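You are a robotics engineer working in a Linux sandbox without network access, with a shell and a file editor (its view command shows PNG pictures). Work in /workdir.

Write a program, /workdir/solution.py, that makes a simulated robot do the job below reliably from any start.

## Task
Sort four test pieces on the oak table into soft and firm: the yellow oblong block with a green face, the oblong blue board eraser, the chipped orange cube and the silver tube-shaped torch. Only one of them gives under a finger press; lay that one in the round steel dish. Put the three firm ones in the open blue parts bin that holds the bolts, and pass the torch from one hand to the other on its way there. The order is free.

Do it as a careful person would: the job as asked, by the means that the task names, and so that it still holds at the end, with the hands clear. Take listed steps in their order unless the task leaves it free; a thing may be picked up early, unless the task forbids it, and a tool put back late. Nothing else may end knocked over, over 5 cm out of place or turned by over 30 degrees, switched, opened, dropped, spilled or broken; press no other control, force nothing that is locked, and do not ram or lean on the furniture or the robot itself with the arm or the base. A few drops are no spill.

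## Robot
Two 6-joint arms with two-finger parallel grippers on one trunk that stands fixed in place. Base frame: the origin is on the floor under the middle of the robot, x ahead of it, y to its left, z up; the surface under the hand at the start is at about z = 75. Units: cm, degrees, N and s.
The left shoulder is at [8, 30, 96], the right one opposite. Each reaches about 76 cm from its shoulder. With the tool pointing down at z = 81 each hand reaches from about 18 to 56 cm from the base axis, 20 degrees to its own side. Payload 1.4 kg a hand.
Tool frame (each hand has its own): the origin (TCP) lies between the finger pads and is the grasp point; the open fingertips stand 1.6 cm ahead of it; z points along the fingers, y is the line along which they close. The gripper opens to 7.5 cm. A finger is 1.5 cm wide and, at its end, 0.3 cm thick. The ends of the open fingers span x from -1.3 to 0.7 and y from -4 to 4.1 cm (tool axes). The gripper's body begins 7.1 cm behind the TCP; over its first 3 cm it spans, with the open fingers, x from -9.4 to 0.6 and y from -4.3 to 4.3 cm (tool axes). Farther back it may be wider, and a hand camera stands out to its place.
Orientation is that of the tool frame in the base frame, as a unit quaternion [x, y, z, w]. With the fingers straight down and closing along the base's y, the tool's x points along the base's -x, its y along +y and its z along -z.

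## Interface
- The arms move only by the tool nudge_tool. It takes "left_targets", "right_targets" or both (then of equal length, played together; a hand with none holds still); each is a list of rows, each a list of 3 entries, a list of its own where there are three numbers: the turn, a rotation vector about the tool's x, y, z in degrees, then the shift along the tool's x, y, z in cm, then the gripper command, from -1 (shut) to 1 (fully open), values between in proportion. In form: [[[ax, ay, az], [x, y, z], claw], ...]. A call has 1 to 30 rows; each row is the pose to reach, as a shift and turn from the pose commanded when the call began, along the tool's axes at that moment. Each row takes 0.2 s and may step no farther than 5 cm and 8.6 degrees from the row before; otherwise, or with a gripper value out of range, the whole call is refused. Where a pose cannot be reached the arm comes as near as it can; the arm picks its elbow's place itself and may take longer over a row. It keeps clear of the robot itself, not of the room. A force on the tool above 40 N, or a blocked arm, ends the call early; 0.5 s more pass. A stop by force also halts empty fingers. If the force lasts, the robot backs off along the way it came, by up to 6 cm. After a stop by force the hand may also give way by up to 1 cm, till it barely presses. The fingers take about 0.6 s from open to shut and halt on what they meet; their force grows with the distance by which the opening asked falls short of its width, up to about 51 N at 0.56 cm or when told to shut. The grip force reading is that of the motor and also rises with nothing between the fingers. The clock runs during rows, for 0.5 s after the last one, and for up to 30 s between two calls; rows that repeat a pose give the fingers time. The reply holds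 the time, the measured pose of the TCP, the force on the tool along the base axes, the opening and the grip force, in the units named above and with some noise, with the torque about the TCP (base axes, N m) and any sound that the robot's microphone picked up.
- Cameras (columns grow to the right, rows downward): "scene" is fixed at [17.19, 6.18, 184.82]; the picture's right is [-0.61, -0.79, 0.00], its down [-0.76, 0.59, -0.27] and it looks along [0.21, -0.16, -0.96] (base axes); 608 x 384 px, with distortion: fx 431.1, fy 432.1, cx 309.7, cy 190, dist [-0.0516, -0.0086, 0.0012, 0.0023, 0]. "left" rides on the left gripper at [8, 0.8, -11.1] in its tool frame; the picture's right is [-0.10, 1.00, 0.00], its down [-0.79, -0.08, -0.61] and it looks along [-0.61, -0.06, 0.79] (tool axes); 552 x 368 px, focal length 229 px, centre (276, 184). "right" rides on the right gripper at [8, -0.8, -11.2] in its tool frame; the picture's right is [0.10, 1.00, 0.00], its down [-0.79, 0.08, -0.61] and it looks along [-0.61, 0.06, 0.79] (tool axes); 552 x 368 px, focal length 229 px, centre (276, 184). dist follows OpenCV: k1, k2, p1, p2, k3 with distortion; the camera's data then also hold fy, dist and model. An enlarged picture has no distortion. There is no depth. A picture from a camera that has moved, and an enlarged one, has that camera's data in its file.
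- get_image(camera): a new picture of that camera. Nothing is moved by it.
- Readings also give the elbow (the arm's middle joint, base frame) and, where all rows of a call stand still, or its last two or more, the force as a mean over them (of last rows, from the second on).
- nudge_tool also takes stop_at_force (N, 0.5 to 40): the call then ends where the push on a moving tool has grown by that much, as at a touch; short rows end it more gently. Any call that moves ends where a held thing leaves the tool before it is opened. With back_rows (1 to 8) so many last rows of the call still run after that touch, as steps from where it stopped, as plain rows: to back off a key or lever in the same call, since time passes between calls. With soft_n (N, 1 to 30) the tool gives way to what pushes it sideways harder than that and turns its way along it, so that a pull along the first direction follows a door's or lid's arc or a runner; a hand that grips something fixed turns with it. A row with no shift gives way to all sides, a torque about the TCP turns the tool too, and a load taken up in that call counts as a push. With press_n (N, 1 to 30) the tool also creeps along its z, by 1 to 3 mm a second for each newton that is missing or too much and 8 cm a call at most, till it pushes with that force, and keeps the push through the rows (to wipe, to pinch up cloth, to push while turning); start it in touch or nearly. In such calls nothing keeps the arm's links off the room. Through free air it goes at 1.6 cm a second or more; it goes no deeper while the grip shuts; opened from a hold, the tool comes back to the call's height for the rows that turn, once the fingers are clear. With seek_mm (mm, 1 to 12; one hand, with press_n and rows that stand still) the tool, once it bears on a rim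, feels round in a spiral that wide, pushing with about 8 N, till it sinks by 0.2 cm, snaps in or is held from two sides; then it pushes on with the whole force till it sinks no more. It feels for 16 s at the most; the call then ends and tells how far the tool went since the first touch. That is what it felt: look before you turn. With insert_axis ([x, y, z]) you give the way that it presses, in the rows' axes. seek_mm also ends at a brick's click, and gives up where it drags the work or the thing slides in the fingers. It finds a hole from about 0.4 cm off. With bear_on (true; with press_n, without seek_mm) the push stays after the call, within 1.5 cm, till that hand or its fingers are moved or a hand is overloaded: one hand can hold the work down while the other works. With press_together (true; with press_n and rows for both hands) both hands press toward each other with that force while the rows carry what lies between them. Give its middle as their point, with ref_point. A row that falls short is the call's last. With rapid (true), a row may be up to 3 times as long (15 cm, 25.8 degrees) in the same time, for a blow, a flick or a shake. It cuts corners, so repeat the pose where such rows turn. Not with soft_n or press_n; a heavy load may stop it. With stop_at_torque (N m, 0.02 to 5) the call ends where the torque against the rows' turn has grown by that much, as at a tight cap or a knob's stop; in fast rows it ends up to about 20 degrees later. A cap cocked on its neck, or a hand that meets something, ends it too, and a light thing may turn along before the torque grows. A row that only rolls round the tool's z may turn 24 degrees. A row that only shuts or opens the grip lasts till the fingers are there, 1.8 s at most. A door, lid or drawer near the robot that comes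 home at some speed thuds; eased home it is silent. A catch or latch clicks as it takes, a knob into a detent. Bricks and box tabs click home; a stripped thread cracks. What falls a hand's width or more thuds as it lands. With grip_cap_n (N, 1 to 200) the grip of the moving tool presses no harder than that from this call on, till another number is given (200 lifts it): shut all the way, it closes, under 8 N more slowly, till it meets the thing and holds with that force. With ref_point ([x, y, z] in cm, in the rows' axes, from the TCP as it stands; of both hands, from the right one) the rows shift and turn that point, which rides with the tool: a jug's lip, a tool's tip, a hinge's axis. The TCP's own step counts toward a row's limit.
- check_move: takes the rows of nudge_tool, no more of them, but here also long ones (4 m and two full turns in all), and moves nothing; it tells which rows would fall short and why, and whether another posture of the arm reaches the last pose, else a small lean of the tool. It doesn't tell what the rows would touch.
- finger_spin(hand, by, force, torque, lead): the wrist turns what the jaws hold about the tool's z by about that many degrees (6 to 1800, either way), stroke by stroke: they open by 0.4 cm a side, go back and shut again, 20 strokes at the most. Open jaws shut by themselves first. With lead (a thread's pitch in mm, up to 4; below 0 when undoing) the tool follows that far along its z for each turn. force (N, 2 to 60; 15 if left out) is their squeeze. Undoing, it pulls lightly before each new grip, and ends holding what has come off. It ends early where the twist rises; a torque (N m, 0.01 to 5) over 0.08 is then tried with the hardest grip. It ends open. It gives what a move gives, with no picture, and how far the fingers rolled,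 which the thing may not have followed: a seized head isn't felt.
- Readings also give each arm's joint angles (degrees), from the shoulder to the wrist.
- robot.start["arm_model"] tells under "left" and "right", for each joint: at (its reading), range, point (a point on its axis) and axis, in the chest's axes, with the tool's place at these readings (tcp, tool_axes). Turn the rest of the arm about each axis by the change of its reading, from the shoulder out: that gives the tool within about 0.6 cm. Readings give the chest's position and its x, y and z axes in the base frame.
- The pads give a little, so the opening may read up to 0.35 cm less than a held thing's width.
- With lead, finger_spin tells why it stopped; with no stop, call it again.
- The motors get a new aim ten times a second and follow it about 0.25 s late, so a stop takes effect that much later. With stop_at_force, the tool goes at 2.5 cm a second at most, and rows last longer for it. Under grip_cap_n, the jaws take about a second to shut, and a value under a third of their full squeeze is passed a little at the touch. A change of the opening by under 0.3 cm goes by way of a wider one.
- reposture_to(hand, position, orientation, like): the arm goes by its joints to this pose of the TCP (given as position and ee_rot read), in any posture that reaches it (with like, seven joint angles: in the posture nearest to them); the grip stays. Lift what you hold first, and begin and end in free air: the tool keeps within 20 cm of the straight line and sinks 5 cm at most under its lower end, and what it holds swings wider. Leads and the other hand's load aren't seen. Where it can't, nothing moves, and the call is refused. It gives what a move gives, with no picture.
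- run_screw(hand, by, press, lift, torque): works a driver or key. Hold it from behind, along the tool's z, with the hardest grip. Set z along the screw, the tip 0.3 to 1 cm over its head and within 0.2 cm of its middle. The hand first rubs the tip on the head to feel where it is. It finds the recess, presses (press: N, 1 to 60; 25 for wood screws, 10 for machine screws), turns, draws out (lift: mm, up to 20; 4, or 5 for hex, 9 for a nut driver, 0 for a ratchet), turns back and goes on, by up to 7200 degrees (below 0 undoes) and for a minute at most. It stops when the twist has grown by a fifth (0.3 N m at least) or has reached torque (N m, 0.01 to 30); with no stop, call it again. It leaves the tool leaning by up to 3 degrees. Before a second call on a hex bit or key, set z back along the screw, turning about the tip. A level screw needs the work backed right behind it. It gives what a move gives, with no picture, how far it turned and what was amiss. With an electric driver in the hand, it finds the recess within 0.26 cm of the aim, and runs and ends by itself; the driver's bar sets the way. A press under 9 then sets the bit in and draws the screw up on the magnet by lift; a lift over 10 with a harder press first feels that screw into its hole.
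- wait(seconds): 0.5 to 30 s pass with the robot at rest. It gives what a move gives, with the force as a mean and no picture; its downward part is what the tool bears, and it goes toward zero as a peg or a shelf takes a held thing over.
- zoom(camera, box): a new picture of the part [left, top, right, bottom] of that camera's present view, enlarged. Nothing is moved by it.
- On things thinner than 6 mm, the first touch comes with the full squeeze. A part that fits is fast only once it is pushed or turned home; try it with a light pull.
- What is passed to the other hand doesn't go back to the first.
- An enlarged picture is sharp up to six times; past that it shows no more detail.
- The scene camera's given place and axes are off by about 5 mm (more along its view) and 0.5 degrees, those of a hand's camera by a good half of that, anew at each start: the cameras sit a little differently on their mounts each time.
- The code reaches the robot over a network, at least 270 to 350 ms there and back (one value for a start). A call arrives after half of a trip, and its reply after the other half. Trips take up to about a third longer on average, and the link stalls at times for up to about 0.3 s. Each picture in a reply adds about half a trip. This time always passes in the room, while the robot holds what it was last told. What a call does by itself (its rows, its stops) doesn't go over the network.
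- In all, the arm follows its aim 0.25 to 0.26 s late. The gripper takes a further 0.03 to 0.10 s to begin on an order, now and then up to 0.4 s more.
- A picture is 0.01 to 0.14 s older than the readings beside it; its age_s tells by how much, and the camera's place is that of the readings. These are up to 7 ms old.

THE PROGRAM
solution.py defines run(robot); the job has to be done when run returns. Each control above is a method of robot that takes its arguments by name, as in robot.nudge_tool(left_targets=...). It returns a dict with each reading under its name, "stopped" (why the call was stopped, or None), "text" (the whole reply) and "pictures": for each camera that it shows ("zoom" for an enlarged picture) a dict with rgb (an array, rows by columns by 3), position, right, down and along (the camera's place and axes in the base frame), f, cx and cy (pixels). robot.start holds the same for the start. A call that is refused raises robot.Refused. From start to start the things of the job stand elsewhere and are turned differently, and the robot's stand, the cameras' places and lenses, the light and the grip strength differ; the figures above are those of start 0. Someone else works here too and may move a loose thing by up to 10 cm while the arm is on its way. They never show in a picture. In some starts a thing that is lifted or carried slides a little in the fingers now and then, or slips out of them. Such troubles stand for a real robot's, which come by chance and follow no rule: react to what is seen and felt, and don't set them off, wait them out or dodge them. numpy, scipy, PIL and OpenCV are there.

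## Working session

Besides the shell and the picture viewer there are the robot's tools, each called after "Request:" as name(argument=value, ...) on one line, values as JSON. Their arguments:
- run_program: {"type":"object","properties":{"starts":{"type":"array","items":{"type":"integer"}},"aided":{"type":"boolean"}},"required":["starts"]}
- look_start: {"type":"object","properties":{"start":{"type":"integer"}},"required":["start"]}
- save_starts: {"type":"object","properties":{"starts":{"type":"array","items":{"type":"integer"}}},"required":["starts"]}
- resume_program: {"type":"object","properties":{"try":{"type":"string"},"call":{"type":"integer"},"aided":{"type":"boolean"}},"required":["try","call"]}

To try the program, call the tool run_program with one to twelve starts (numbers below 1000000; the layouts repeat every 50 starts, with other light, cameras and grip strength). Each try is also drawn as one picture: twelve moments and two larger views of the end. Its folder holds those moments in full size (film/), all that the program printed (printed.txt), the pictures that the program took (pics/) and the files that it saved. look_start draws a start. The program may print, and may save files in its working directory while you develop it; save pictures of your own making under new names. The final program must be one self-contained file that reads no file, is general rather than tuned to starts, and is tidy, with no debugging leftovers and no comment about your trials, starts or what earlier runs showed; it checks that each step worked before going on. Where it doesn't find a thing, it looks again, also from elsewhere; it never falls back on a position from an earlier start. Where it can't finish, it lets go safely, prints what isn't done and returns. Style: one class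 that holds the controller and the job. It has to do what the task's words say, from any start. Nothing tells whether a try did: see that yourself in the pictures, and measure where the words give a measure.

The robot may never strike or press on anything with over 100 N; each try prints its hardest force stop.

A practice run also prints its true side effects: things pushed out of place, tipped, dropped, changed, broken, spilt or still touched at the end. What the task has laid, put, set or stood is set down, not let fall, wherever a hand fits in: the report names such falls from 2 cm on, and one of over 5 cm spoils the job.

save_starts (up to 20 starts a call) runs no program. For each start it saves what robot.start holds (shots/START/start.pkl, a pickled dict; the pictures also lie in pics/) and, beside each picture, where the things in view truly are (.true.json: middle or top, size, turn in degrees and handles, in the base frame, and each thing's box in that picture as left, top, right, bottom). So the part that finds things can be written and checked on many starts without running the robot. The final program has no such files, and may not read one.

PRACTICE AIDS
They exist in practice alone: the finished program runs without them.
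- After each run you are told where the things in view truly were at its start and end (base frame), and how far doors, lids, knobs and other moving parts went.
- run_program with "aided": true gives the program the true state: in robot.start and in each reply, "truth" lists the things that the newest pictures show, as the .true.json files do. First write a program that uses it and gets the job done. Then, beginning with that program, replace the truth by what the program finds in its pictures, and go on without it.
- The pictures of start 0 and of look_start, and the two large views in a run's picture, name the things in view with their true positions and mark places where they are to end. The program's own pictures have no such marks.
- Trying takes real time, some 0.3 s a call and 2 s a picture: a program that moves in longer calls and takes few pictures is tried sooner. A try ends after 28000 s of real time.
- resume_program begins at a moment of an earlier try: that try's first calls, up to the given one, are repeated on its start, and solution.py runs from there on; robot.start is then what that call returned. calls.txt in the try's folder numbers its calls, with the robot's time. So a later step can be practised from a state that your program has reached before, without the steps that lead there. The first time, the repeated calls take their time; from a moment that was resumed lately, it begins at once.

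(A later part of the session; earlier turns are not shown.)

```bash
cd /workdir; sed -n 420,860p dev/sorter.py
```

```text
        for side, sightings in arm.tips.items():
            tip = np.array([FINGERTIP[0], side * (self.width(arm) / 2 + FINGERTIP[1]), FINGERTIP[2]])
            if arm.piece is None and self.width(arm) > 4:
                wedge = np.array([(-1, 0), (1, 0), (13, 16), (-4, 16), (-4, 8)]) * (side, 1) + (14, 8)
                left, top = self.project(view, tip).astype(int) - (28, 22)
                area = np.float32(view.colours["dark"][top:top + 52, left:left + 57])
                match = cv2.matchTemplate(area, np.float32(self.paint((24, 29), [wedge])),
                                          cv2.TM_CCOEFF_NORMED)
                _, score, _, (x, y) = cv2.minMaxLoc(match)
                if score > 0.85:
                    ray = view.pose[:3, :3] @ np.linalg.solve(view.lens, (left + x + 14, top + y + 8, 1))
                    across = np.eye(3) - np.outer(ray, ray) / (ray @ ray)
                    sightings.append(np.vstack([across, across @ (tip - view.pose[:3, 3])]))
            if sightings:
                mean = np.mean(sightings, 0)
                normal, moment = normal + mean[:3], moment + mean[3]
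        view.pose[:3, 3] += np.linalg.solve(normal, moment)

    def wood_grain(self, view):
        """The fine pattern of the table top on the map, and where it can be seen."""
        oak = np.uint8(self.from_above(view, view.colours["oak"], TABLE) > 0.5)
        oak = np.float32(cv2.erode(cv2.medianBlur(oak, 5), np.ones((11, 11), np.uint8)))
        shade = self.from_above(view, np.log(view.rgb[..., 1:]).sum(-1), TABLE) * oak
        fine, coarse = (cv2.GaussianBlur(shade, (0, 0), sigma)
                        / (cv2.GaussianBlur(oak, (0, 0), sigma) + 1e-6) for sigma in (0.8, 4))
        return np.clip(fine - coarse, -0.04, 0.04) * oak, oak

    def match_grain(self, view, search, half=20):
        """Table points in a view, their offsets on the map, and how sure each is along x and y."""
        grain, oak = self.wood_grain(view)
        shared = cv2.blur(oak * self.bare, (2 * half + 1,) * 2)
        wide, matches = half + search, []
        pitch = int(np.clip(np.sqrt((shared > 0.4).sum() / 120), 10, 30))
        remote = (np.mgrid[-search:search + 1, -search:search + 1] ** 2).sum(0) / search**2
        for i, j in np.argwhere(shared[wide:-wide:pitch, wide:-wide:pitch] > 0.4) * pitch + wide:
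            match = cv2.matchTemplate(
                self.grain[i - wide:i + wide + 1, j - wide:j + wide + 1],
                grain[i - half:i + half + 1, j - half:j + half + 1], cv2.TM_CCOEFF_NORMED)
            _, score, _, (b, a) = cv2.minMaxLoc(match - 0.04 * remote)
            if score > 0.4 and 1 < min(a, b) and max(a, b) < 2 * search - 1:
                slope = np.array(np.gradient(match[a - 2:a + 3, b - 2:b + 3]))
                bends, axes = np.linalg.eigh(-np.array(np.gradient(slope, axis=(1, 2)))[..., 2, 2])
                bends = np.maximum(bends, 0.03 * abs(bends[1]) + 1e-6)
                peak = (a, b) + np.clip(axes @ (slope[:, 2, 2] @ axes / bends), -1, 1)
                matches.append([MAP_ORIGIN + MAP_CELL * np.array([i, j]), MAP_CELL * (peak - search),
                                *(axes * np.sqrt(bends / bends[1])).T])
        matches = np.reshape(matches, (-1, 4, 2))
        return matches[:, 0], matches[:, 1], matches[:, 2:]

    def register(self, arm, view, tool):
        """Puts a hand's view on the map; the hand's error is updated where the grain matches."""
        mount, expected = view.pose, displaced(tool, arm.error)
        pose, random = expected, np.random.default_rng(0)
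        for search, tolerance in ((56, 0.5), (24, 0.25), (9, 0.15), (6, 0.12)):
            view.pose = pose @ mount
            seen, offsets, weights = self.match_grain(view, search)
            if len(seen) < 10:
                break
            rays = (np.insert(seen, 2, TABLE, 1) - view.pose[:3, 3]) @ view.pose[:3, :3]
            nudged = displaced(pose, 0.01 * np.eye(6)) @ mount
            rays, origins = rays @ np.swapaxes(nudged[:, :3, :3], 1, 2), nudged[:, None, :3, 3]
            hits = origins + rays * (TABLE - origins[..., 2:]) / rays[..., 2:]
            slopes = weights @ np.moveaxis(hits[..., :2] - seen, 0, -1) / 0.01
            offsets = np.einsum("nkl,nl->nk", weights, offsets)
            prior = np.diag((0.2 / np.array(HAND_DRIFT)) ** 2)
            agree = 4 * (random.random((200, len(seen))).argsort(1) < 4)
            for _ in range(5):
                normal = np.tensordot(agree, np.swapaxes(slopes, 1, 2) @ slopes, 1) + prior
                moment = agree @ np.einsum("nki,nk->ni", slopes, offsets) + prior @ difference(expected, pose)
                changes = np.linalg.solve(normal, moment[..., None])[..., 0]
                misses = np.einsum("nki,ti->tnk", slopes, changes) - offsets
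                agree = np.linalg.norm(misses, axis=-1) < tolerance
            support = agree.sum(1)
            pose = displaced(pose, changes[support.argmax()])
        else:
            view.support = (support.max(), len(seen))
            if support.max() >= max(15, 0.7 * len(seen)):
                arm.error, view.registered = difference(pose, tool), True
        view.pose = displaced(tool, arm.error) @ mount

    # ---------------------------------------------------------------- finding things

    @staticmethod
    def paint(shape, outlines):
        mask = np.zeros(shape, np.uint8)
        for outline in outlines:
            cv2.fillConvexPoly(mask, cv2.convexHull(np.int32(np.round(outline * 16))), 1, shift=4)
        return mask

    @staticmethod
    def pixels_per_cm(view, thing):
        return view.lens[0, 0] / np.linalg.norm((thing.pose - view.pose)[:3, 3])

    def silhouette(self, thing, view):
        return self.paint(view.valid.shape, [self.project(view, transform(thing.pose, part))
                                             for part in self.parts(thing)])

    def outline_score(self, thing, view, reach):
        """A function of a pose: how well the thing's outline lies on edges that bound its colour."""
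        parts, scale = self.parts(thing), self.pixels_per_cm(view, thing)
        pixels = self.project(view, transform(thing.pose, np.vstack(parts)))
        low, high = np.clip([pixels.min(0) - reach * scale, pixels.max(0) + reach * scale],
                            0, view.valid.shape[::-1]).astype(int)
        if min(high - low) < 10:
            return lambda pose: 0.0
        crop = np.s_[low[1]:high[1], low[0]:high[0]]
        weight = np.pad(view.valid[crop][2:-2, 2:-2], 2) / scale
        own = np.float32(view.colours[thing.name][crop])
        if thing.name in ("eraser", "torch"):  # their shaded sides look grey
            own = np.maximum(own, np.float32(0.6) * view.colours["dish"][crop])
        if thing.name == "torch":  # its rim mirrors what is around it
            own = grown(own, 0.25 * scale)
        down, right = np.gradient(sum(blurred(own, sigma) * sigma for sigma in scale * np.array([0.15, 0.45])))
        inward = 1.25 * (right + 1j * down) * weight
        down, right = np.gradient(np.log(blurred(view.rgb[crop], 0.9) + 7), axis=(0, 1))
        energy = (right**2 + down**2).sum(-1)
        edges = ((right + 1j * down) ** 2).sum(-1) / (0.5 * energy + blurred(energy, 4) + 4e-4)
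        edges = (blurred(edges.real, 1.5) + 1j * blurred(edges.imag, 1.5)) * weight

        def score(pose):
            mask = self.paint(own.shape, [self.project(view, transform(pose, part)) - low for part in parts])
            total = 0.0
            for contour in cv2.findContours(mask, cv2.RETR_EXTERNAL, cv2.CHAIN_APPROX_NONE)[0]:
                x, y = contour[::2, 0].T
                normal = (np.roll(y - 1j * x, -2) - np.roll(y - 1j * x, 2)) / 4
                total += np.vdot(normal, inward[y, x]) + np.vdot(normal**2 / (abs(normal) + 1e-6), edges[y, x])
            return total.real

        return score

    def fit(self, thing, views, moved, spans, stiffness):
        """The thing at the best of the poses `moved(a, b, c)`, sought within `spans` of zero."""
        scores = [self.outline_score(thing, view, spans[0] + 3) for view in views]
        steps = np.stack(combinations(*[(-1, 0, 1)] * 3), 1)

        def merit(change):
            pose = moved(*change)
            return sum(score(pose) for score in scores) - stiffness * np.linalg.norm(change)

        def climb(change):
            for stride in (0.5, 0.25, 0.12, 0.06):
                for _ in range(6):
                    step = max(stride * steps, key=lambda step: merit(change + step))
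                    change = change + step
                    if not step.any():
                        break
            return change

        grid = np.stack(combinations(*[range(-span, span + 1) for span in spans]), 1)
        starts = [np.zeros(3)] + [change for change in sorted(grid, key=merit)[-3:] if change.any()]
        return at_pose(thing, moved(*max(map(climb, starts), key=merit)))

    def fit_lying(self, thing, views, spans=(1, 1, 1), stiffness=0.05):
        return self.fit(thing, views, lambda x, y, yaw: displaced(thing.pose, np.array([x, y, 0, 0, 0, 10 * yaw])),
                        spans, stiffness)

    def shares(self, thing, view, colour):
        """The share of a colour within a thing's outline, and just around it."""
        inside = self.silhouette(thing, view)
        around = grown(inside, 0.7 * self.pixels_per_cm(view, thing)) - inside
        areas = [(area > 0) & view.valid for area in (inside, around)]
        return [view.colours[colour][area].sum() / max(area.sum(), 50) for area in areas]

    def likeness(self, thing, view):
        return np.subtract(*self.shares(thing, view, thing.name))

    def guesses(self, thing, view, home):
        """Rough poses at which a thing's shape matches its colour, seen from above."""
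        name, cell, parts = thing.name, 0.25, self.parts(thing)
        floor = TABLE + (FLOORS[home.name] if home else 0)
        layer, oak = (self.from_above(view, view.colours[colour], floor + 0.7 * thing.size[2], cell)
                      for colour in (name, "oak"))
        if home:
            layer *= self.paint(layer.shape, [((transform(home.pose, part)[:, :2] - MAP_ORIGIN) / cell)[:, ::-1]
                                              for part in self.parts(home)])
        period = {"dish": 10, "cube": 90, "torch": 360}.get(name, 180)
        yaws = np.arange(-period / 2, period / 2, 10)
        if home and name == "torch" and name in self.things and self.things[name].home:
            yaws = heading(self.things[name].pose) + np.arange(-40, 41, 5)  # the bin hides which end is which
        reach, matches = int((np.hypot(*thing.size[:2]) / 2 + 1.5) / cell), []
        for yaw in yaws:
            outlines = [transform(turn("z", yaw), part)[:, 1::-1] / cell + reach for part in parts]
            inside = self.paint((2 * reach + 1,) * 2, outlines)
            around = grown(inside, 5) - inside
            match = cv2.filter2D(layer, -1, inside / inside.sum() - around / around.sum())
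            if not home and name != "bin":
                match *= cv2.filter2D(0.5 + 0.5 * oak, -1, around / around.sum())
            match[:int((self.edge - MAP_ORIGIN[0]) / cell)] = 0
            _, score, _, place = cv2.minMaxLoc(match)
            matches.append((score, yaw, *(MAP_ORIGIN + cell * np.array(place[::-1]))))
        height, pitch = TORCH_REST if name == "torch" else (thing.size[2] / 2, 0)
        peaks = [max(group.tolist()) for group in np.array_split(matches, 4) if len(group)]
        return [shift(x, y, floor + height) @ turn("z", yaw) @ turn("y", pitch)
                for score, yaw, x, y in peaks if score > max(0.2, 0.7 * max(peaks)[0])]

    def find(self, name, view, home=None):
        """The best match for a thing that lies on the table or in a container, or None."""
        length, width, height = SIZES[name]
        best, best_score = None, 0.3 if home else 0.72
        for size in [SIZES[name]] + [(length, height, width)] * (name in ("sponge", "eraser")):
            shape = Record(name=name, size=size, home=home and home.name)
            for pose in self.guesses(shape, view, home):
                thing = self.fit_lying(at_pose(shape, pose), [view])
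                score = self.likeness(thing, view) - 0.1 * (size != SIZES[name])
                score += 0 if home else 0.3 * self.shares(thing, view, "oak")[1]
                if score > best_score and thing.pose[0, 3] > self.edge:
                    best, best_score = thing, score
        return best

    def map_table(self):
        """Takes the table's grain and its extent from the scene."""
        self.grain, self.bare = self.wood_grain(self.scene)
        wood = cv2.morphologyEx(self.bare, cv2.MORPH_OPEN, np.ones((15, 15)))
        self.top = self.paint(wood.shape, [np.argwhere(wood)[:, ::-1]])
        self.edge = MAP_ORIGIN[0] + MAP_CELL * wood.any(1).argmax() - 0.3

    def map_clutter(self):
        """Gives a height to whatever covers the table and is no thing of the job."""
        known = self.paint(self.scene.valid.shape, [
            self.project(self.scene, transform(thing.pose, part))
            for thing in self.things.values() for part in self.parts(thing)])
        unknown = ~self.scene.colours["oak"] & (cv2.dilate(known, np.ones((13, 13), np.uint8)) == 0)
        covered = np.uint8(self.from_above(self.scene, unknown, TABLE + 2) > 0.5) & self.top
        depth = cv2.distanceTransform(cv2.medianBlur(covered, 5), cv2.DIST_L2, 3) * MAP_CELL
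        self.clutter = cv2.dilate(np.clip(4 * (depth - 0.5), 0, CLUTTER_HEIGHT), np.ones((25, 25), np.uint8))

    def map_bolts(self, view):
        """Marks, in the bin's own frame, where something lies on its floor."""
        floor = transform(self.things["bin"].pose, np.insert(FLOOR_GRID, 2, 0, -1))
        layer = self.from_above(view, ~view.colours["bin"], TABLE + BOLT_HEIGHT)
        taken = np.uint8(self.on_map(layer, floor) > 0.5)
        _, labels = cv2.connectedComponents(cv2.morphologyEx(taken, cv2.MORPH_OPEN, np.ones((4, 4))))
        border = np.concatenate([[0], labels[0], labels[-1], labels[:, 0], labels[:, -1]])
        self.bolts = cv2.dilate(np.uint8(~np.isin(labels, border)), np.ones((3, 3), np.uint8))

    def relief(self, home):
        """A function that gives the height of the floor, bolt or piece under points in a container."""
        if home is None:
            return lambda points: TABLE
        heights = TABLE + FLOORS[home.name] + BOLT_HEIGHT * self.bolts * (home.name == "bin")
        grid = transform(home.pose, np.insert(FLOOR_GRID, 2, 0, -1))
        for thing in self.things.values():
            if thing.home == home.name:
                for level in np.arange(TABLE + 1, TABLE + 9, 0.3):
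                    grid[..., 2] = level
                    heights = np.maximum(heights, level * (self.distance(thing, grid) < 0.25))

        def height_under(points):
            local = transform(np.linalg.inv(home.pose), points)[..., :2] - FLOOR_GRID[0, 0]
            cells = np.clip(local / FLOOR_CELL, 0, np.array(heights.shape) - 1).astype(int)
            return heights[cells[..., 0], cells[..., 1]]

        return height_under

    def close_ups(self, thing):
        """An enlarged view of a thing from the scene camera, or none if it is out of sight."""
        height, width = np.array(self.scene.valid.shape) / 2
        middle = self.project(self.scene, thing.pose[:3, 3]) / 2
        if not (0 < middle[0] < width and 0 < middle[1] < height):
            return []
        half = self.pixels_per_cm(self.scene, thing) * (thing.size[0] / 4 + 4) * np.array([width / height, 1])
        middle = np.clip(middle, half, (width, height) - half)
        box = np.concatenate([middle - half, middle + half]).astype(int).tolist()
        return [self.blank_arms(self.make_view(self.robot.zoom(camera="scene", box=box)["pictures"]["zoom"]))]

    def relocate(self, thing, pose):
        """Gives a thing a new pose, together with what lies in it; returns the move."""
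        move = pose @ np.linalg.inv(thing.pose)
        for other in self.things.values():
            if other is thing or other.home == thing.name:
                other.pose = move @ other.pose
        return move

    def look_for(self, name, view):
        """Brings a thing up to date from a view; it is forgotten if its place is seen to be bare."""
        known = self.things.get(name)
        if any(thing.home == name for thing in self.things.values()):
            span = 11 if self.shares(known, view, "oak")[0] > 0.2 else 1
            self.relocate(known, self.fit_lying(known, [view], (span, span, 0), 0.5).pose)
            return
        homes = [self.things[home] for home in ("bin", "dish") if name in self.soft and home in self.things]
        places = [None] + [home for home in homes if (name, home.name) != ("torch", "dish")]
        for home in sorted(places, key=lambda home: home is not self.things.get(known and known.home)):
            thing = self.find(name, view, home)
            if thing and (home or not any(self.overhang(other, thing.pose[None, :3, 3]) < 0 for other in homes)):
                self.things[name] = thing
                break
        else:
            if known and (known.home or self.shares(known, view, "oak")[0] > 0.4):
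                del self.things[name]
        if name == "bin" and name in self.things and self.bolts is None:
            self.map_bolts(view)

    @staticmethod
    def overhang(home, points):
        """How far the outermost of some points lies beyond a container's walls, seen from above."""
        local, half = transform(np.linalg.inv(home.pose), points)[:, :2], np.array(home.size[:2]) / 2
        return (np.hypot(*local.T) - half[0] if home.name == "dish" else np.abs(local) - half).max()

    def survey(self):
        """Finds everything anew, with the arms out of the way; the hands look for what is missing."""
        for arm in self.arms:
            self.park(arm)
        first, self.scene = self.scene is None, self.scene_view()
        self.map_table()
        for name in reversed(SIZES):
            self.look_for(name, self.scene)
        self.map_clutter()
        if first:
            readings, self.readings = self.readings, self.robot.start
            for arm in self.arms:
                self.hand_view(arm, self.robot.start)
            self.readings = readings
        for arm in self.arms:
            self.search(arm)

    def search(self, arm):
        """Carries a hand's camera over its side of the table until nothing is missing."""
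        for swing, reach in ((20, 36), (-15, 32), (-55, 38), (-35, 54), (0, 54)):
            missing = [name for name in reversed(SIZES) if name not in self.things]
            if not missing:
                break
            self.travel(arm, shift(*arm.base) @ turn("z", swing * arm.side) @ shift(reach, 0, 3) @ pointing_down(45))
            view = self.hand_view(arm)
            for name in missing:
                self.look_for(name, view)
            self.map_clutter()
        self.park(arm)

    # ---------------------------------------------------------------- planning

    @staticmethod
    def grips(piece):
        """Poses of the tool in a piece's frame, and their costs."""
        if piece.name == "torch":
            along, flip, lean = combinations((-5.5, -4.5, -3.5, 0, 1), (0, 180), range(0, 41, 10))
            cost = ((along - 0.5) / 4) ** 2 + ((lean - 15) / 30) ** 2
            return shift(along, 0, 0.2) @ turn("z", flip) @ pointing_down(lean), cost
        spare = max(piece.size[0] / 2 - 2.2, 0)
        along, lean = combinations(np.unique(spare * np.array([-1, -0.5, 0, 0.5, 1])),
                                   (-10, 0, 10, 20, 28, 35, 42, 48))
        cost = (along / 2.5) ** 2 + ((lean - 15) / 30) ** 2
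        return shift(along, 0, piece.size[2] / 2 - 0.8) @ pointing_down(lean), cost

    @staticmethod
    def stances(piece):
        """Poses in which a piece may be taken to lie; the jaws square up a small skew."""
        if piece.name == "torch":
            yaw, skew, roll = combinations(0, 0, (-20, -10, 0, 10, 20))
        elif piece.name == "cube":
            yaw, skew, roll = combinations(range(0, 360, 90), range(-20, 21, 10), (-20, -10, 0, 10, 20))
        else:
            yaw, skew, roll = combinations((0, 180), 0, (-8, 0, 8))
        slack = {"torch": 15, "cube": 9, "eraser": 7, "sponge": 4}[piece.name]
        return piece.pose @ turn("z", yaw + skew) @ turn("x", roll), (skew**2 + roll**2) / slack**2

    def spots(self, piece, home):
        """Poses in which a piece can be let go in its home, or on the table, and their costs."""
        balls, height_under = self.piece_balls(piece), self.relief(home)

        def lowered(poses):
            points = transform(poses, balls[:, :3])
            return shift(z=(height_under(points) - points[..., 2] + balls[:, 3]).max(1)) @ poses

        yaws = range(-45, 45, 15) if piece.name == "cube" else range(-90, 90, 10)
        if home is None:
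            x, y, yaw = combinations(np.arange(28, 50, 3), np.arange(-28, 29, 4), yaws)
            poses, cost = shift(x, y) @ turn("z", yaw), np.hypot(x - 38, y) / 8 + np.abs(yaw) / 40
            inside = self.on_map(self.top, transform(shift(-3) @ poses, balls[:, :3])).all(1)
            wanted, least = 5.0, 1.5
        else:
            slot = (home.name == "bin") * 0.6 ** self.setbacks[piece.name] * np.array(SLOTS[piece.name])
            dx, dy, yaw = combinations(0.7 * np.arange(-6, 17), 0.5 * np.arange(-12, 11), yaws)
            local = shift(slot[0] + dx, slot[1] + dy) @ turn("z", yaw)
            extent = np.abs(transform(local, np.vstack(self.parts(piece))[::3])[..., :2]).max(1)
            poses, inside = home.pose @ local, (extent < np.array(home.size[:2]) / 2).all(1)
            if home.name == "dish":
                cost = np.hypot(dx, dy)
            elif piece.name == "cube":
                cost = np.hypot(dx, dy) / 4
            else:
                cost = np.abs(dx) / 3 + np.abs(dy) + np.abs(yaw) / 10
            wanted, least = 0.9, 0.2
        poses, cost = lowered(poses[inside]), cost[inside]
        gaps = np.min([(self.distance(thing, transform(poses, balls[:, :3])) - balls[:, 3]).min(1)
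                       for thing in self.things.values() if thing.name != piece.name and not thing.home], 0)
        cost = cost + 2 * shortfall(gaps, wanted, least) + poses[:, 2, 3] - poses[:, 2, 3].min()
        best = np.argsort(cost)[:min(120, np.isfinite(cost).sum())]
        round_ = piece.name == "torch"
        index, flip, pitch, roll = combinations(
            best, range(0, 360, 90 if piece.name == "cube" else 180),
            np.array([-5, -3, -2, -1, 0, 1, 2, 3, 5]) * min(9, 60 / piece.size[0]),
            range(-40, 41, 8) if round_ else range(-16, 17, 8))
        index = index.astype(int)
        tipped = lowered(poses[index] @ turn("z", flip) @ turn("y", pitch) @ turn("x", roll))
        fall = np.maximum(tipped[:, 2, 3] - poses[index, 2, 3], 0)
        return tipped, cost[index] + 2 * fall + (pitch / 15) ** 2 + (roll / (60 if round_ else 15)) ** 2

    def best_pose(self, arm, piece, poses, costs, opening):
        """The cheapest of some tool poses, counting reach and clearance: (cost, pose)."""
        costs = costs + np.maximum(self.strain(arm, poses), self.strain(arm, shift(z=3.5) @ poses))
        order, balls, best = np.argsort(costs), self.hand_balls(opening), (np.inf, None)
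        for batch in np.array_split(order, len(order) // 100 + 1):
            if not len(batch) or costs[batch[0]] >= best[0]:
                break
            gaps = self.clearance(poses[batch], balls, piece.name)
            totals = costs[batch] + 4 * shortfall(gaps, 1.1, 0.2 - self.leeway)
            if totals.min() < best[0]:
                best = totals.min(), poses[batch[totals.argmin()]]
        return best

    def take_pose(self, arm, piece, grip):
        """The best way to take a lying piece with a grip: (cost, pose, opening)."""
        poses, costs = self.stances(piece)
        options = []
        for extra, play in ((0, 2.6), (1, 1.4)):
            opening = min(self.grip_width(piece) + play, FULL_OPENING)
            options.append((*self.best_pose(arm, piece, poses @ grip, costs + extra, opening), opening))
        return min(options, key=lambda option: option[0])

    def release_opening(self, piece):
        return min(self.grip_width(piece) + 0.9, FULL_OPENING)

    def lay_pose(self, arm, piece, grip, spots):
        return self.best_pose(arm, piece, spots[0] @ grip, spots[1], self.release_opening(piece))

    def plan_carry(self, piece, home, arms):
        """The hand and the grip that best suit both taking a piece and laying it down."""
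        spots, best = self.spots(piece, home), Record(cost=np.inf)
        options = [(cost + self.take_pose(arm, piece, grip)[0], arm, grip)
                   for arm in arms for grip, cost in zip(*self.grips(piece))]
        for cost, arm, grip in sorted(options, key=lambda option: option[0]):
            if not len(spots[1]) or cost + spots[1].min() >= best.cost:
                break
            cost += self.lay_pose(arm, piece, grip, spots)[0]
            if cost < best.cost:
                best = Record(cost=cost, arm=arm, grip=grip)
        return best

    def gap_between(self, balls, pose, others):
        """The least gap between two sets of balls, the second of them at a pose."""
```

```bash
cd /workdir; sed -n 860,1320p dev/sorter.py
```

```text
        """The least gap between two sets of balls, the second of them at a pose."""
        gaps = cdist(balls[:, :3], transform(pose, others[:, :3]))
        return (gaps - balls[:, 3:] - others[:, 3]).min()

    def plan_meeting(self, giver, piece, grip, next_grip):
        """Where the hands can meet on the torch: (cost, giver's pose, taker's pose in its frame)."""
        taker, best = self.other(giver), (np.inf, None, None)
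        if abs(grip[0, 3] - next_grip[0, 3]) < 3.6:
            return best
        shut, wide = self.hand_balls(self.grip_width(piece)), self.hand_balls(FULL_OPENING)
        x, y, z, yaw, roll = combinations((32, 36, 40, 44), (-6, 0, 6), (10, 13, 17),
                                          range(0, 360, 15), range(-105, 106, 15))
        torch = shift(x, y, TABLE + z) @ turn("z", yaw) @ turn("x", roll)
        costs = (z / 5 + np.abs(y) / 12 + self.strain(giver, torch @ grip)
                 + np.abs(x - self.things["bin"].pose[0, 3] + 18) / 4)
        torch, costs = torch[np.isfinite(costs)], costs[np.isfinite(costs)]
        for apart in range(135, 226, 15):
            hold = turn("x", apart) @ next_grip
            relative = np.linalg.inv(grip) @ hold
            gap = min(min(self.gap_between(shut, relative @ shift(z=-back), wide if back else shut),
                          self.gap_between(wide, shift(z=back) @ relative, shut)) for back in (0, 0.1, 2))
            totals = costs + 3 * shortfall(gap, 2.2, 1.2) + self.strain(taker, torch @ hold)
            totals += self.strain(taker, torch @ hold @ shift(z=-5))
            totals += self.strain(giver, torch @ grip @ shift(z=-5))
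            for index in np.argsort(totals)[:150]:
                if totals[index] >= best[0]:
                    break
                hands = torch[index] @ np.array([grip, hold])[:, None] @ shift(z=np.array([0, -7]))
                if (self.clearance(hands, wide, piece.name).min() > 2.5
                        and self.clearance(torch[index], self.piece_balls(piece), piece.name) > 3):
                    best = totals[index], torch[index] @ grip, hold
        return best

    def taker_grips(self, taker, piece):
        """The grips with which a hand can lay the torch in the bin, cheapest first."""
        spots = self.spots(piece, self.things["bin"])
        options = [(cost + self.lay_pose(taker, piece, grip, spots)[0], grip)
                   for grip, cost in zip(*self.grips(piece))]
        return sorted((option for option in options if np.isfinite(option[0])), key=lambda option: option[0])

    def plan_relay(self, piece):
        """The hand and the grip that take the torch so that the other hand can bin it."""
        best = Record(cost=np.inf)
        for giver in self.arms:
            takes = [(cost + self.take_pose(giver, piece, grip)[0], grip)
                     for grip, cost in zip(*self.grips(piece))]
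            if not any(np.isfinite(cost) for cost, _ in takes):
                continue
            pairs = [(first + second, grip, next_grip)
                     for second, next_grip in self.taker_grips(self.other(giver), piece)
                     for first, grip in takes if abs(grip[0, 3] - next_grip[0, 3]) >= 4]
            for cost, grip, next_grip in sorted(pairs, key=lambda pair: pair[0])[:30]:
                if cost + 3.5 >= best.cost:
                    break
                cost += self.plan_meeting(giver, piece, grip, next_grip)[0]
                if cost < best.cost:
                    best = Record(cost=cost, arm=giver, grip=grip)
        return best

    def plan_hand_over(self, giver):
        """The best meeting for the torch as it is held: (giver's pose, taker's pose in its frame)."""
        best, meeting = np.inf, None
        for cost, next_grip in self.taker_grips(self.other(giver), giver.piece):
            if cost + 3 < best:
                extra, *poses = self.plan_meeting(giver, giver.piece, giver.grip, next_grip)
                if cost + extra < best:
                    best, meeting = cost + extra, poses
        if meeting is None:
            raise RuntimeError("the hands cannot meet with this grip on the torch")
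        return meeting

    def load_balls(self, arm):
        """The outline of a hand together with what it holds, in the tool's frame."""
        balls = self.hand_balls(max(self.width(arm), arm.opening))
        if arm.piece is None:
            return balls
        load = self.piece_balls(arm.piece)
        load[:, :3] = transform(np.linalg.inv(arm.grip), load[:, :3])
        return np.vstack([balls, load])

    def plan_route(self, arm, goal):
        """A path that rises no higher than it must, goes across and comes down on the goal."""
        start, other = self.aimed_pose(arm), self.other(arm)
        ends = self.joint_angles(arm, displaced(np.array([start, goal]), -arm.error))[0]
        across = displaced(self.chain(arm, np.linspace(*ends, 40))[-1], arm.error)
        across[:, 2, 3] = np.linspace(start[2, 3], goal[2, 3], 40)
        balls, other_balls = self.load_balls(arm), self.load_balls(other)
        best, best_room = None, -np.inf
        for rise, aside in zip(*combinations(range(0, 21, 2), (0, 8))):
            cruise = shift(y=aside * arm.side * np.sin(np.linspace(0, np.pi, 40))) @ across
            cruise[:, 2, 3] = np.maximum(cruise[:, 2, 3], cruise[:, 2, 3].min() + rise)
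            path = np.vstack([line(start, cruise[0], 6), cruise, line(cruise[-1], goal, 6)])
            path = displaced(self.within_reach(arm, displaced(path, -arm.error)), arm.error)
            gaps = np.minimum(self.clearance(path, balls, arm.piece and arm.piece.name),
                              [self.gap_between(other_balls, pose, balls)
                               for pose in np.linalg.inv(self.true_pose(other)) @ path])
            gone, to_go = separation(path, path[0]), separation(path, path[-1])
            room = (gaps - np.minimum(3, np.minimum(gaps[0] + gone / 4, gaps[-1] + to_go / 4))).min()
            if room > best_room + 0.1:
                best, best_room = path, room
            if room > -0.3:
                break
        return best

    # ---------------------------------------------------------------- moving

    def command(self, arm, poses, openings=None, **options):
        """One call that takes a hand through commanded poses."""
        steps = np.linalg.inv(arm.aim) @ poses
        openings = np.broadcast_to(arm.opening if openings is None else openings, len(steps))
        rows = [[Rotation.from_matrix(step[:3, :3]).as_rotvec(degrees=True).tolist(),
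                 step[:3, 3].tolist(), float(np.clip(2 * opening / FULL_OPENING - 1, -1, 1))]
                for step, opening in zip(steps, openings)]
        self.readings = self.robot.nudge_tool(**{arm.name + "_targets": rows}, **options)
        trouble = self.readings["stopped"] or next((key for key in self.readings if "out of reach" in key), None)
        arm.aim = self.read_pose(arm.name) if trouble else poses[-1]
        arm.halted |= bool(trouble)
        self.check_loads()
        if trouble:
            raise RuntimeError(f"the {arm.name} hand was stopped: {trouble}")

    def check_loads(self):
        for arm in self.arms:
            if arm.piece and self.width(arm) < 1.0:
                name, arm.piece = arm.piece.name, None
                del self.things[name]
                raise RuntimeError(f"the {name} has slipped out of the {arm.name} hand")

    def regain_aim(self, arm):
        """Commands a known pose after a stop, which leaves the aim somewhere on the way."""
        pose = shift(z=1.5) @ self.read_pose(arm.name)
        arm.halted, arm.lag = False, np.zeros(6)
        self.readings = self.robot.reposture_to(
            hand=arm.name, position=pose[:3, 3].tolist(), like=list(self.readings[arm.name + "_joint angles"]),
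            orientation=Rotation.from_matrix(pose[:3, :3]).as_quat().tolist())
        arm.aim = pose

    def follow(self, arm, path, pace):
        """Follows a path on the map at `pace` cm a row, easing in and out so as not to swing."""
        path = self.within_reach(arm, displaced(displaced(path, -arm.error), arm.lag))
        path = np.vstack([arm.aim[None], path])
        steps = difference(path[1:], path[:-1])
        bends = np.diff(self.joint_angles(arm, path)[0][:, :3], axis=0)
        lengths = 1e-6 + np.max([np.linalg.norm(steps[:, :3], axis=1) / pace,
                                 np.linalg.norm(steps[:, 3:], axis=1) / min(8, 2.5 * pace),
                                 np.abs(bends).max(1) / (1 + 1.5 * pace)], 0)
        marks, ramp = np.append(0, np.cumsum(lengths)), 6 if pace > 2 else 3
        calls = int(np.ceil(marks[-1] / (31 - ramp)))
        count = int(np.ceil(marks[-1] / calls)) + ramp - 1
        speeds = np.minimum(ramp, np.minimum(np.arange(count) + 1, count - np.arange(count)))
        for call in range(calls):
            along = (call + np.cumsum(speeds) / speeds.sum()) * marks[-1] / calls
            place = np.interp(along, marks, np.arange(len(marks)))
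            index = np.minimum(place.astype(int), len(steps) - 1)
            self.command(arm, displaced(path[index], steps[index] * (place - index)[:, None]))

    def come_to_rest(self, arm):
        """Waits until an arm has stopped swinging."""
        for _ in range(6):
            before = self.read_pose(arm.name)
            self.readings = self.robot.wait(seconds=0.5)
            self.check_loads()
            if separation(self.read_pose(arm.name), before) < 0.15:
                break

    def glide(self, arm, goal, pace=1.2):
        self.follow(arm, line(self.aimed_pose(arm), goal), pace)

    def travel(self, arm, goal):
        self.follow(arm, self.plan_route(arm, goal), 2.8 if arm.piece else 4.0)

    def learn_lag(self, arm, gain):
        trail = difference(self.aimed_pose(arm), self.true_pose(arm))
        arm.lag = np.clip(arm.lag + gain * trail, (-1.8, -1.8, -1.1, -5, -5, -5), (1.8, 1.8, 3.5, 5, 5, 5))

    def settle(self, arm, goal, tolerance):
        """Works off the sag and the friction that keep a hand from its goal; returns the miss."""
        goal = displaced(self.within_reach(arm, displaced(goal, -arm.error)), arm.error)
        for _ in range(4):
            miss = difference(goal, self.true_pose(arm))
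            sideways = abs(miss[:3] @ goal[:3, 1])
            if max(np.linalg.norm(miss[:3]), 2 * sideways, np.linalg.norm(miss[3:]) / 5) < tolerance:
                break
            self.learn_lag(arm, 0.8)
            self.glide(arm, goal)
        return separation(goal, self.true_pose(arm))

    def lower(self, arm, goal, heights=(3.0, 1.6, 0.6, -0.3, -1.1, -1.9, -2.7, -3.5, -4.3)):
        """Goes down toward a goal, and past it, until something bears the hand."""
        for height in heights:
            before = self.read_pose(arm.name)[2, 3]
            self.glide(arm, shift(z=height) @ goal, 0.8 if height > 1 else 0.4)
            now = self.read_pose(arm.name)[2, 3]
            if now - arm.aim[2, 3] > 1.2 and before - now < 0.3:
                break
            self.learn_lag(arm, 0.6 * np.array([1, 1, height > 1, 1, 1, 1]))

    def withdraw(self, arm):
        """Takes a hand away from the work: out along its fingers' plane, then up."""
        pose = self.true_pose(arm)
        if not arm.piece:
            arm.lag = np.zeros(6)
        if abs(pose[2, 1]) > 0.75 and not arm.piece:
            self.glide(arm, pose @ shift(z=-7))
        elif pose[2, 3] < TABLE + 10:
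            out = shift(*3 * ((0, 0, 1) - pose[2, 1] * pose[:3, 1])) @ pose
            self.follow(arm, np.array([out, shift(z=TABLE + 14 - out[2, 3]) @ out]), 1.2)

    def open_to(self, arm, opening, rows=3):
        openings = np.linspace(self.width(arm), opening, rows + 1)[1:]
        arm.opening, arm.piece = opening, None
        self.command(arm, np.array([arm.aim] * rows), openings)

    def squeeze(self, arm, force, rows=1):
        arm.opening = 0.0
        self.command(arm, np.array([arm.aim] * rows), grip_cap_n=force)
        return self.width(arm)

    def park(self, arm):
        if np.linalg.norm(difference(self.aimed_pose(arm), arm.rest)[:3]) > 4:
            self.travel(arm, arm.rest)

    # ---------------------------------------------------------------- handling

    def confirm(self, arm, piece):
        """Looks from a hand at a lying piece; returns the small move to where it is seen."""
        view = self.hand_view(arm)
        seen = self.fit_lying(piece, [view], stiffness=1.5)
        if separation(seen.pose, piece.pose) > 2 or self.likeness(seen, view) < 0.35:
            raise RuntimeError(f"the {piece.name} is not where it was")
        return self.relocate(piece, seen.pose)

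    def pick(self, arm, piece, grip):
        """Takes a piece from where it lies and presses it to tell whether it is soft."""
        _, goal, arm.opening = self.take_pose(arm, piece, grip)
        self.travel(arm, shift(z=7) @ goal)
        goal = self.confirm(arm, piece) @ goal
        self.glide(arm, shift(z=3.8) @ goal)
        self.settle(arm, shift(z=3.8) @ goal, 0.5)
        goal = self.confirm(arm, piece) @ goal
        self.settle(arm, shift(z=3.8) @ goal, 0.35)
        self.glide(arm, goal, 0.8)
        if self.settle(arm, goal, 0.4) > 1.0:
            raise RuntimeError(f"the fingers did not get round the {piece.name}")
        light = self.squeeze(arm, LIGHT_PRESS)
        hard = self.squeeze(arm, HARD_PRESS, 5)
        if not -1.6 < light - self.grip_width(piece) < 1.6 or hard < 1.5:
            raise RuntimeError(f"the fingers did not close well on the {piece.name}")
        soft = self.soft[piece.name] = min(light, self.grip_width(piece)) - hard > SOFT_GIVE
        self.squeeze(arm, LIGHT_PRESS if soft else FULL_PRESS)
        arm.piece, arm.grip = piece, self.squared(grip, np.linalg.inv(goal) @ self.true_pose(arm))
        piece.home = None
        self.glide(arm, shift(z=4.5) @ goal)
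        self.settle(arm, shift(z=4.5) @ goal, 1.0)

    @staticmethod
    def squared(grip, miss):
        """A grip that was missed by a little, after the jaws have squared the piece up."""
        return grip @ shift(miss[0, 3], 0, miss[2, 3]) @ turn("y", difference(miss, np.eye(4))[4])

    def check_hold(self, arm):
        """Looks how the piece sits in the fingers: (how far it has slid, the views of it)."""
        piece, views = arm.piece, [self.hand_view(arm)]
        tool, held = self.true_pose(arm), np.linalg.inv(arm.grip)
        piece.pose = tool @ held
        views += self.close_ups(piece)
        piece.pose = self.fit(piece, views, lambda x, z, pitch: tool @ shift(x, 0, z) @ turn("y", 10 * pitch) @ held,
                              (3, 3, 7), 0.2 + 0.1 * piece.size[0]).pose
        arm.grip = np.linalg.inv(piece.pose) @ tool
        return separation(piece.pose, tool @ held), views

    def check_home(self, arm, home, views):
        """Looks past a held piece at its container; returns the move to where that is seen."""
        for view in views:
            margin = 0.4 * self.pixels_per_cm(view, arm.piece)
            view.valid &= grown(self.silhouette(arm.piece, view), margin) == 0
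        if max(self.shares(home, view, "oak")[0] for view in views) > 0.2:
            return self.relocate(home, self.fit_lying(home, views, (11, 11, 0), 0.5).pose)
        seen = self.fit(home, views[:1], lambda *offset: shift(*offset) @ home.pose, (2, 2, 1), 3.0)
        offset = (seen.pose - home.pose)[:3, 3]
        if not views[0].registered:
            arm.error[:3] -= offset
        elif np.hypot(*offset[:2]) > 1.5:
            return self.relocate(home, self.fit_lying(home, views, (2, 2, 0), 3.0).pose)
        return np.eye(4)

    def hand_over(self, giver):
        """Passes the torch to the other hand, which it returns."""
        taker, piece = self.other(giver), giver.piece
        for _ in range(3):
            offer, hold = self.plan_hand_over(giver)
            self.travel(giver, offer)
            self.settle(giver, offer, 0.6)
            if self.check_hold(giver)[0] < 0.8:
                break
        taker.opening = FULL_OPENING
        self.travel(taker, piece.pose @ hold @ shift(z=-7))
        self.hand_view(taker)
        self.settle(taker, piece.pose @ hold @ shift(z=-7), 0.5)
        if self.check_hold(giver)[0] > 1.0:
            raise RuntimeError("the torch has slid while the other hand came near")
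        goal = piece.pose @ hold
        self.glide(taker, goal)
        if self.settle(taker, goal, 0.3) > 1.0 or self.squeeze(taker, HARD_PRESS) < 2.5:
            raise RuntimeError("the other hand did not get round the torch")
        if not 2.6 < self.squeeze(taker, FULL_PRESS) < 4.7:
            raise RuntimeError("the other hand did not get hold of the torch")
        upright = turn("x", np.degrees(np.arctan2(-hold[1, 2], -hold[2, 2]))) @ hold
        taker.piece, taker.grip = piece, self.squared(upright, np.linalg.inv(goal) @ self.true_pose(taker))
        self.torch_taker = taker
        self.open_to(giver, FULL_OPENING, 5)
        giver.lag = np.zeros(6)
        self.glide(giver, piece.pose @ giver.grip @ shift(z=-7))
        self.park(giver)
        taker.lag[2] = TORCH_SAG
        self.check_hold(taker)
        return taker

    def lay(self, arm, home):
        """Sets the held piece down in its home, or on the table, and lets go of it."""
        piece = arm.piece
        for _ in range(4):
            _, goal = self.lay_pose(arm, piece, arm.grip, self.spots(piece, home))
            if goal is None:
                raise RuntimeError(f"no room to lay the {piece.name} down with this grip")
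            if self.approach(arm, goal, home):
                break
        self.lower(arm, goal)
        if self.true_pose(arm)[2, 3] - goal[2, 3] > 1.2 + 0.5 * self.setbacks[piece.name]:
            self.setbacks[piece.name] += 1
            raise RuntimeError(f"the {piece.name} met something on its way down")
        self.open_to(arm, self.release_opening(piece), 5)
        piece.pose, piece.home = goal @ np.linalg.inv(arm.grip), home and home.name
        self.withdraw(arm)

    def approach(self, arm, goal, home):
        """Brings a held piece close above a goal; tells whether all has stayed as planned."""
        planned = np.linalg.inv(arm.grip)
        for height, move in ((9, self.travel), (4.5, self.glide)):
            move(arm, shift(z=height) @ goal)
            views = self.check_hold(arm)[1]
            moved = home and not np.allclose(self.check_home(arm, home, views), np.eye(4))
            if moved or separation(np.linalg.inv(arm.grip), planned) > 0.9:
                return False
            self.settle(arm, shift(z=height) @ goal, 0.6)
        return True

    # ---------------------------------------------------------------- the job

    def home_name(self, name):
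        """Where a piece belongs; until it has been pressed, a sponge is taken to be soft."""
        return "dish" if self.soft.get(name, name == "sponge") else "bin"

    def is_sorted(self, name):
        """Whether a piece was last seen in its home, and not across the rim."""
        piece = self.things.get(name)
        if not piece or piece.home != self.home_name(name) or name == "torch" and not self.torch_taker:
            return False
        ends = transform(piece.pose, np.outer((-0.5, 0.5), (piece.size[0], 0, 0)))
        return self.overhang(self.things[piece.home], ends) < (0.3 if piece.home == "bin" else -0.3)

    def unsorted(self):
        return [name for name in PIECES if not self.is_sorted(name)]

    def plan_for(self, piece, direct):
        """How to take a piece to its home, or else to a better place on the table."""
        if piece.name == "torch" and direct and not self.torch_taker:
            return self.plan_relay(piece)
        arms = [self.torch_taker] if piece.name == "torch" and self.torch_taker else self.arms
        return self.plan_carry(piece, self.things[self.home_name(piece.name)] if direct else None, arms)

    def fetch(self):
        """Picks up the first piece that can be taken: (the hand, whether it can go home from there)."""
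        names = [name for name in self.unsorted() if name in self.things and self.home_name(name) in self.things]
        for self.leeway, direct in ((0, True), (0.4, True), (0, False), (0.7, True), (0.7, False)):
            for name in names:
                for view in self.close_ups(self.things[name]):
                    self.things[name] = self.fit_lying(self.things[name], [view])
                plan = self.plan_for(self.things[name], direct)
                if np.isfinite(plan.cost):
                    self.pick(plan.arm, self.things[name], plan.grip)
                    return plan.arm, direct
        return None, False

    def deliver(self, arm, direct):
        """Takes the held piece home; a piece that hangs by the fingertips goes back on the table."""
        piece = arm.piece
        self.check_hold(arm)
        if not direct or self.distance(piece, self.true_pose(arm)[:3, 3]) > 0.4:
            return self.lay(arm, None)
        if piece.name == "torch" and arm is not self.torch_taker:
            arm = self.hand_over(arm)
        return self.lay(arm, self.things[self.home_name(piece.name)])

    def recover(self):
        """Gets the hands clear after a step that did not work out."""
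        self.readings = self.robot.wait(seconds=2)
        self.check_loads()
        for arm in sorted(self.arms, key=lambda arm: arm.piece is not None):
            if not arm.piece and arm.opening < 1:
                self.open_to(arm, np.clip(self.width(arm) + 1, 4.5, FULL_OPENING))
            if arm.halted:
                self.regain_aim(arm)
            self.withdraw(arm)
        for arm in self.arms:
            if not arm.piece:
                self.park(arm)

    def let_go(self):
        """Puts whatever is still held straight down."""
        for arm in self.arms:
            if arm.piece:
                pose = self.true_pose(arm)
                lowest = transform(pose, self.load_balls(arm)[:, :3])[:, 2].min()
                self.lower(arm, shift(z=TABLE - lowest) @ pose, np.arange(lowest - TABLE, -4, -0.8))
                self.open_to(arm, self.release_opening(arm.piece), 5)
                self.withdraw(arm)

    def run(self):
        failures = 0
        for attempt in range(ATTEMPTS):
            try:
                if failures:
                    self.recover()
                if failures > 6 or attempt >= ATTEMPTS - 2:
                    self.let_go()
                arm, direct = next((arm for arm in self.arms if arm.piece), None), failures < 3
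                if arm is None:
                    self.survey()
                    failures = 0
                    arm, direct = self.fetch() if attempt < ATTEMPTS - 8 else (None, False)
                if arm is None:
                    break
                self.deliver(arm, direct)
                failures = 0
            except (RuntimeError, self.robot.Refused) as trouble:
                print(f"Trying again: {trouble}.")
                failures += 1
        left = self.unsorted()
        print("Not sorted: " + ", ".join(left) + "." if left else "All four pieces are sorted.")


def run(robot):
    Sorter(robot).run()
```

```bash
cd /workdir; cat dev/wrap.py; cat dev/ed.py; cat dev/L; cat dev/t_elb.py; cat solution.py; ls runs | tail -20; cat runs/012_start3/printed.txt | tail -20
```

```text
import sys,copy,pickle,time,traceback,importlib,functools
sys.path.insert(0,'/workdir/dev')
import numpy as np
def main(robot,patch=None):
    import sorter;importlib.reload(sorter)
    from sorter import Rotation,difference
    np.set_printoptions(precision=2,suppress=True,linewidth=200)
    F=open('log.txt','w');calls=[];marks=[];depth=[0];state={'t':0,'truth':{}}
    def out(*a):print(f"{len(calls):3d} {state['t']:6.1f} "+'  '*depth[0],*a,file=F,flush=True)
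    def say(*a):out('PRINT',*a);print(*a)
    sorter.print=say
    class Spy:
        start=robot.start;Refused=robot.Refused
        def __getattr__(s,n):
            def f(**k):
                o=getattr(robot,n)(**k);calls.append((n,k,o));state['t']=o.get('time_s',state['t'])
                for t in o.get('truth') or []:
                    if 'centre' in t and 'practice' not in t['name']:state['truth'][t['name'].split()[-1]]=t
                S=state.get('S')
                if S and n=='nudge_tool':
                    for a in S.arms:
                        t=[t for t in o.get('truth') or [] if a.piece and 'centre' in t and 'practice' not in t['name'] and t['name'].endswith(a.piece.name)]
                        if t:
                            P=sorter.displaced(sorter.frame(Rotation.from_quat(o[a.name+'_ee_rot']).as_matrix(),o[a.name+'_position']),a.error)
                            q=(np.array(t[0]['centre'])+state.get('off',0)-P[:3,3])@P[:3,:3]
                            if state.get(a.name) is None or np.linalg.norm(q-state[a.name])>0.7:out('INHAND',a.name[0],q,np.linalg.inv(a.grip)[:3,3],o[a.name+'_gripper_width']);state[a.name]=q
                        elif not a.piece:state[a.name]=None
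                if o['stopped']:out('STOPPED',o['stopped'])
                extra=[(a,b) for a,b in o.items() if not(a.startswith(('left_','right_','chest')) or 'joints allow' in a or a in('stopped','text','time_s','truth','pictures','taken','stops so far'))]
                if extra and n=='nudge_tool' and not o['stopped']:out('EXTRA',extra)
                return o
            return f
    def tr(n):
        t=state['truth'].get(n);return (t['centre'],t.get('yaw'),t.get('tilt')) if t else ''
    C=sorter.Sorter
    def short(a):
        if isinstance(a,np.ndarray) and a.shape==(4,4):return str(a[:3,3])
        return getattr(a,'name',None) or (str(a) if isinstance(a,(int,float,str)) else '.')
    def wrapm(n):
        g=getattr(C,n)
        def f(S,*a,**k):
            state['S']=S
            big=n in('pick','lay','hand_over','survey','recover')
            if big:out(n,*map(short,a));depth[0]+=1
            c0=len(calls)
            try:r=g(S,*a,**k)
            finally:depth[0]-=big
            if n=='sort_piece':pass
            elif n in('settle','glide','travel','lower'):
                if not(n=='glide' and sys._getframe(1).f_code.co_name in('settle',)):
                    out(n,a[0].name[0],a[1][:3,3],'miss',difference(S.true_pose(a[0]),a[1]).round(1),'lag',a[0].lag[:3].round(1),'n',len(calls)-c0,'Fz',S.readings[a[0].name+'_ft_force'][2],*(tr(a[0].piece.name) if a[0].piece else ''))
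            elif n in('squeeze','open_to'):out(n,a[0].name[0],a[1],S.width(a[0]),S.readings[a[0].name+'_finger_force'],S.true_pose(a[0])[:3,3],*tr(state.get('name')))
            elif n=='hand_view':
                out('look',a[0].name[0],a[0].error,np.array(getattr(r,'support',0)),[len(x) for x in a[0].tips.values()])
                marks.append(dict(call=len(calls),arm=a[0].name,pose=r.pose,tool=S.true_pose(a[0]),valid=np.packbits(r.valid),piece=copy.deepcopy(a[0].piece),grip=a[0].grip,things=copy.deepcopy(S.things),caller=sys._getframe(1).f_code.co_name,name=state.get('name')))
            elif n=='survey':
                if 'off' not in state and state['truth']:state['off']=np.mean([t.pose[:3,3]-tr(t.name)[0] for t in S.things.values() if tr(t.name)],0)*(1,1,0)
                for t in S.things.values():out('  ',t.name,t.pose[:3,3],round(np.degrees(np.arctan2(t.pose[1,0],t.pose[0,0]))),t.size[1],round(S.likeness(t,S.scene),2),t.home or '',*tr(t.name))
            elif n=='fit' and sys._getframe(2).f_code.co_name not in('find','look_for'):
                d=np.linalg.inv(a[0].pose)@r.pose
                out('fit',a[0].name,difference(d,np.eye(4)),[round(float(S.likeness(r,v)),2) for v in a[1]])
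            elif n in('plan_carry','plan_relay'):out(n,a[0].name,round(r.cost,1),*((r.arm.name,r.grip[:3,3],r.grip[:3,2]) if np.isfinite(r.cost) else ''));state['name']=a[0].name
            return r
        setattr(C,n,f)
    for n in('pick','lay','hand_over','sort_piece','survey','settle','glide','travel','squeeze','open_to','hand_view','fit','plan_carry','plan_relay','recover','lower'):
        if hasattr(C,n):wrapm(n)
    t0=time.time()
    try:
        if patch:patch(sorter,out)
        sorter.run(Spy())
    except Exception:out(traceback.format_exc());print('CRASH',traceback.format_exc()[-300:])
    S=state.get('S');T=state['truth']
    out('real',round(time.time()-t0))
    pickle.dump((robot.start,calls,marks),open('log.pkl','wb'))
import re
P='/workdir/dev/sorter.py'
class Ed:
    def __init__(s):s.t=open(P).read()
    def rep(s,a,b):
        assert s.t.count(a)==1,(s.t.count(a),a)
        s.t=s.t.replace(a,b)
    def span(s,name):
        m=re.search(r'(    @staticmethod\n)?    def %s\(.*?\n(?=\n    (def|@|# ---)|\n\ndef )'%name,s.t,re.S);assert m,name
        return m.span()
    def fn(s,name,new):
        a,b=s.span(name);new=new.strip('\n')
        s.t=s.t[:a]+new+'\n'+s.t[b:] if new else s.t[:a]+s.t[b+1:]
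    def after(s,name,new):
        a,b=s.span(name);s.t=s.t[:b]+'\n'+new.strip('\n')+'\n'+s.t[b:]
    def save(s):
        compile(s.t,P,'exec');open(P,'w').write(s.t)
#!/bin/bash
# L run from to
awk -v a=$2 -v b=${3:-9999} '$1>=a && $1<=b' /workdir/runs/$1/log.txt | sed 's/  */ /g; s/\[ /[/g; s/ \]/]/g; s/None None//' | cut -c1-200
import sys,glob,os,pickle,numpy as np
for d in sorted(glob.glob('/workdir/runs/%s*'%sys.argv[1])):
    st,calls,marks=pickle.load(open(d+'/log.pkl','rb'))
    r=[(i,a[0],o[a+'_joint angles'][3],np.linalg.norm(o[a+'_ft_force'])) for i,(n,k,o) in enumerate(calls,1) if 'left_position' in o for a in('left','right')]
    e=min(r,key=lambda x:x[2]);f=max(r,key=lambda x:x[3])
    print(os.path.basename(d),'min elbow',e[:3],'max force %d %s %.0f %.0f'%f,'n<38:',sum(x[2]<38 for x in r))
import sys
sys.path.insert(0,'/workdir/dev')
def run(robot):
    import wrap
    wrap.main(robot)
009_start11
009_start3
009_start4
009_start5
009_start6
010_start0
010_start11
010_start3
010_start4
010_start5
010_start6
011_start3
012_start10
012_start12
012_start13
012_start14
012_start3
012_start7
012_start8
012_start9
Trying again: the right hand was stopped: stopped in row 1 (right hand): the force on the tool passed its limit at 40 N (the readings are from after the stop); the commanded pose is now the measured one.
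Trying again: the right hand was stopped: right hand out of reach, approached as far as the arm can.
All four pieces are sorted.
```

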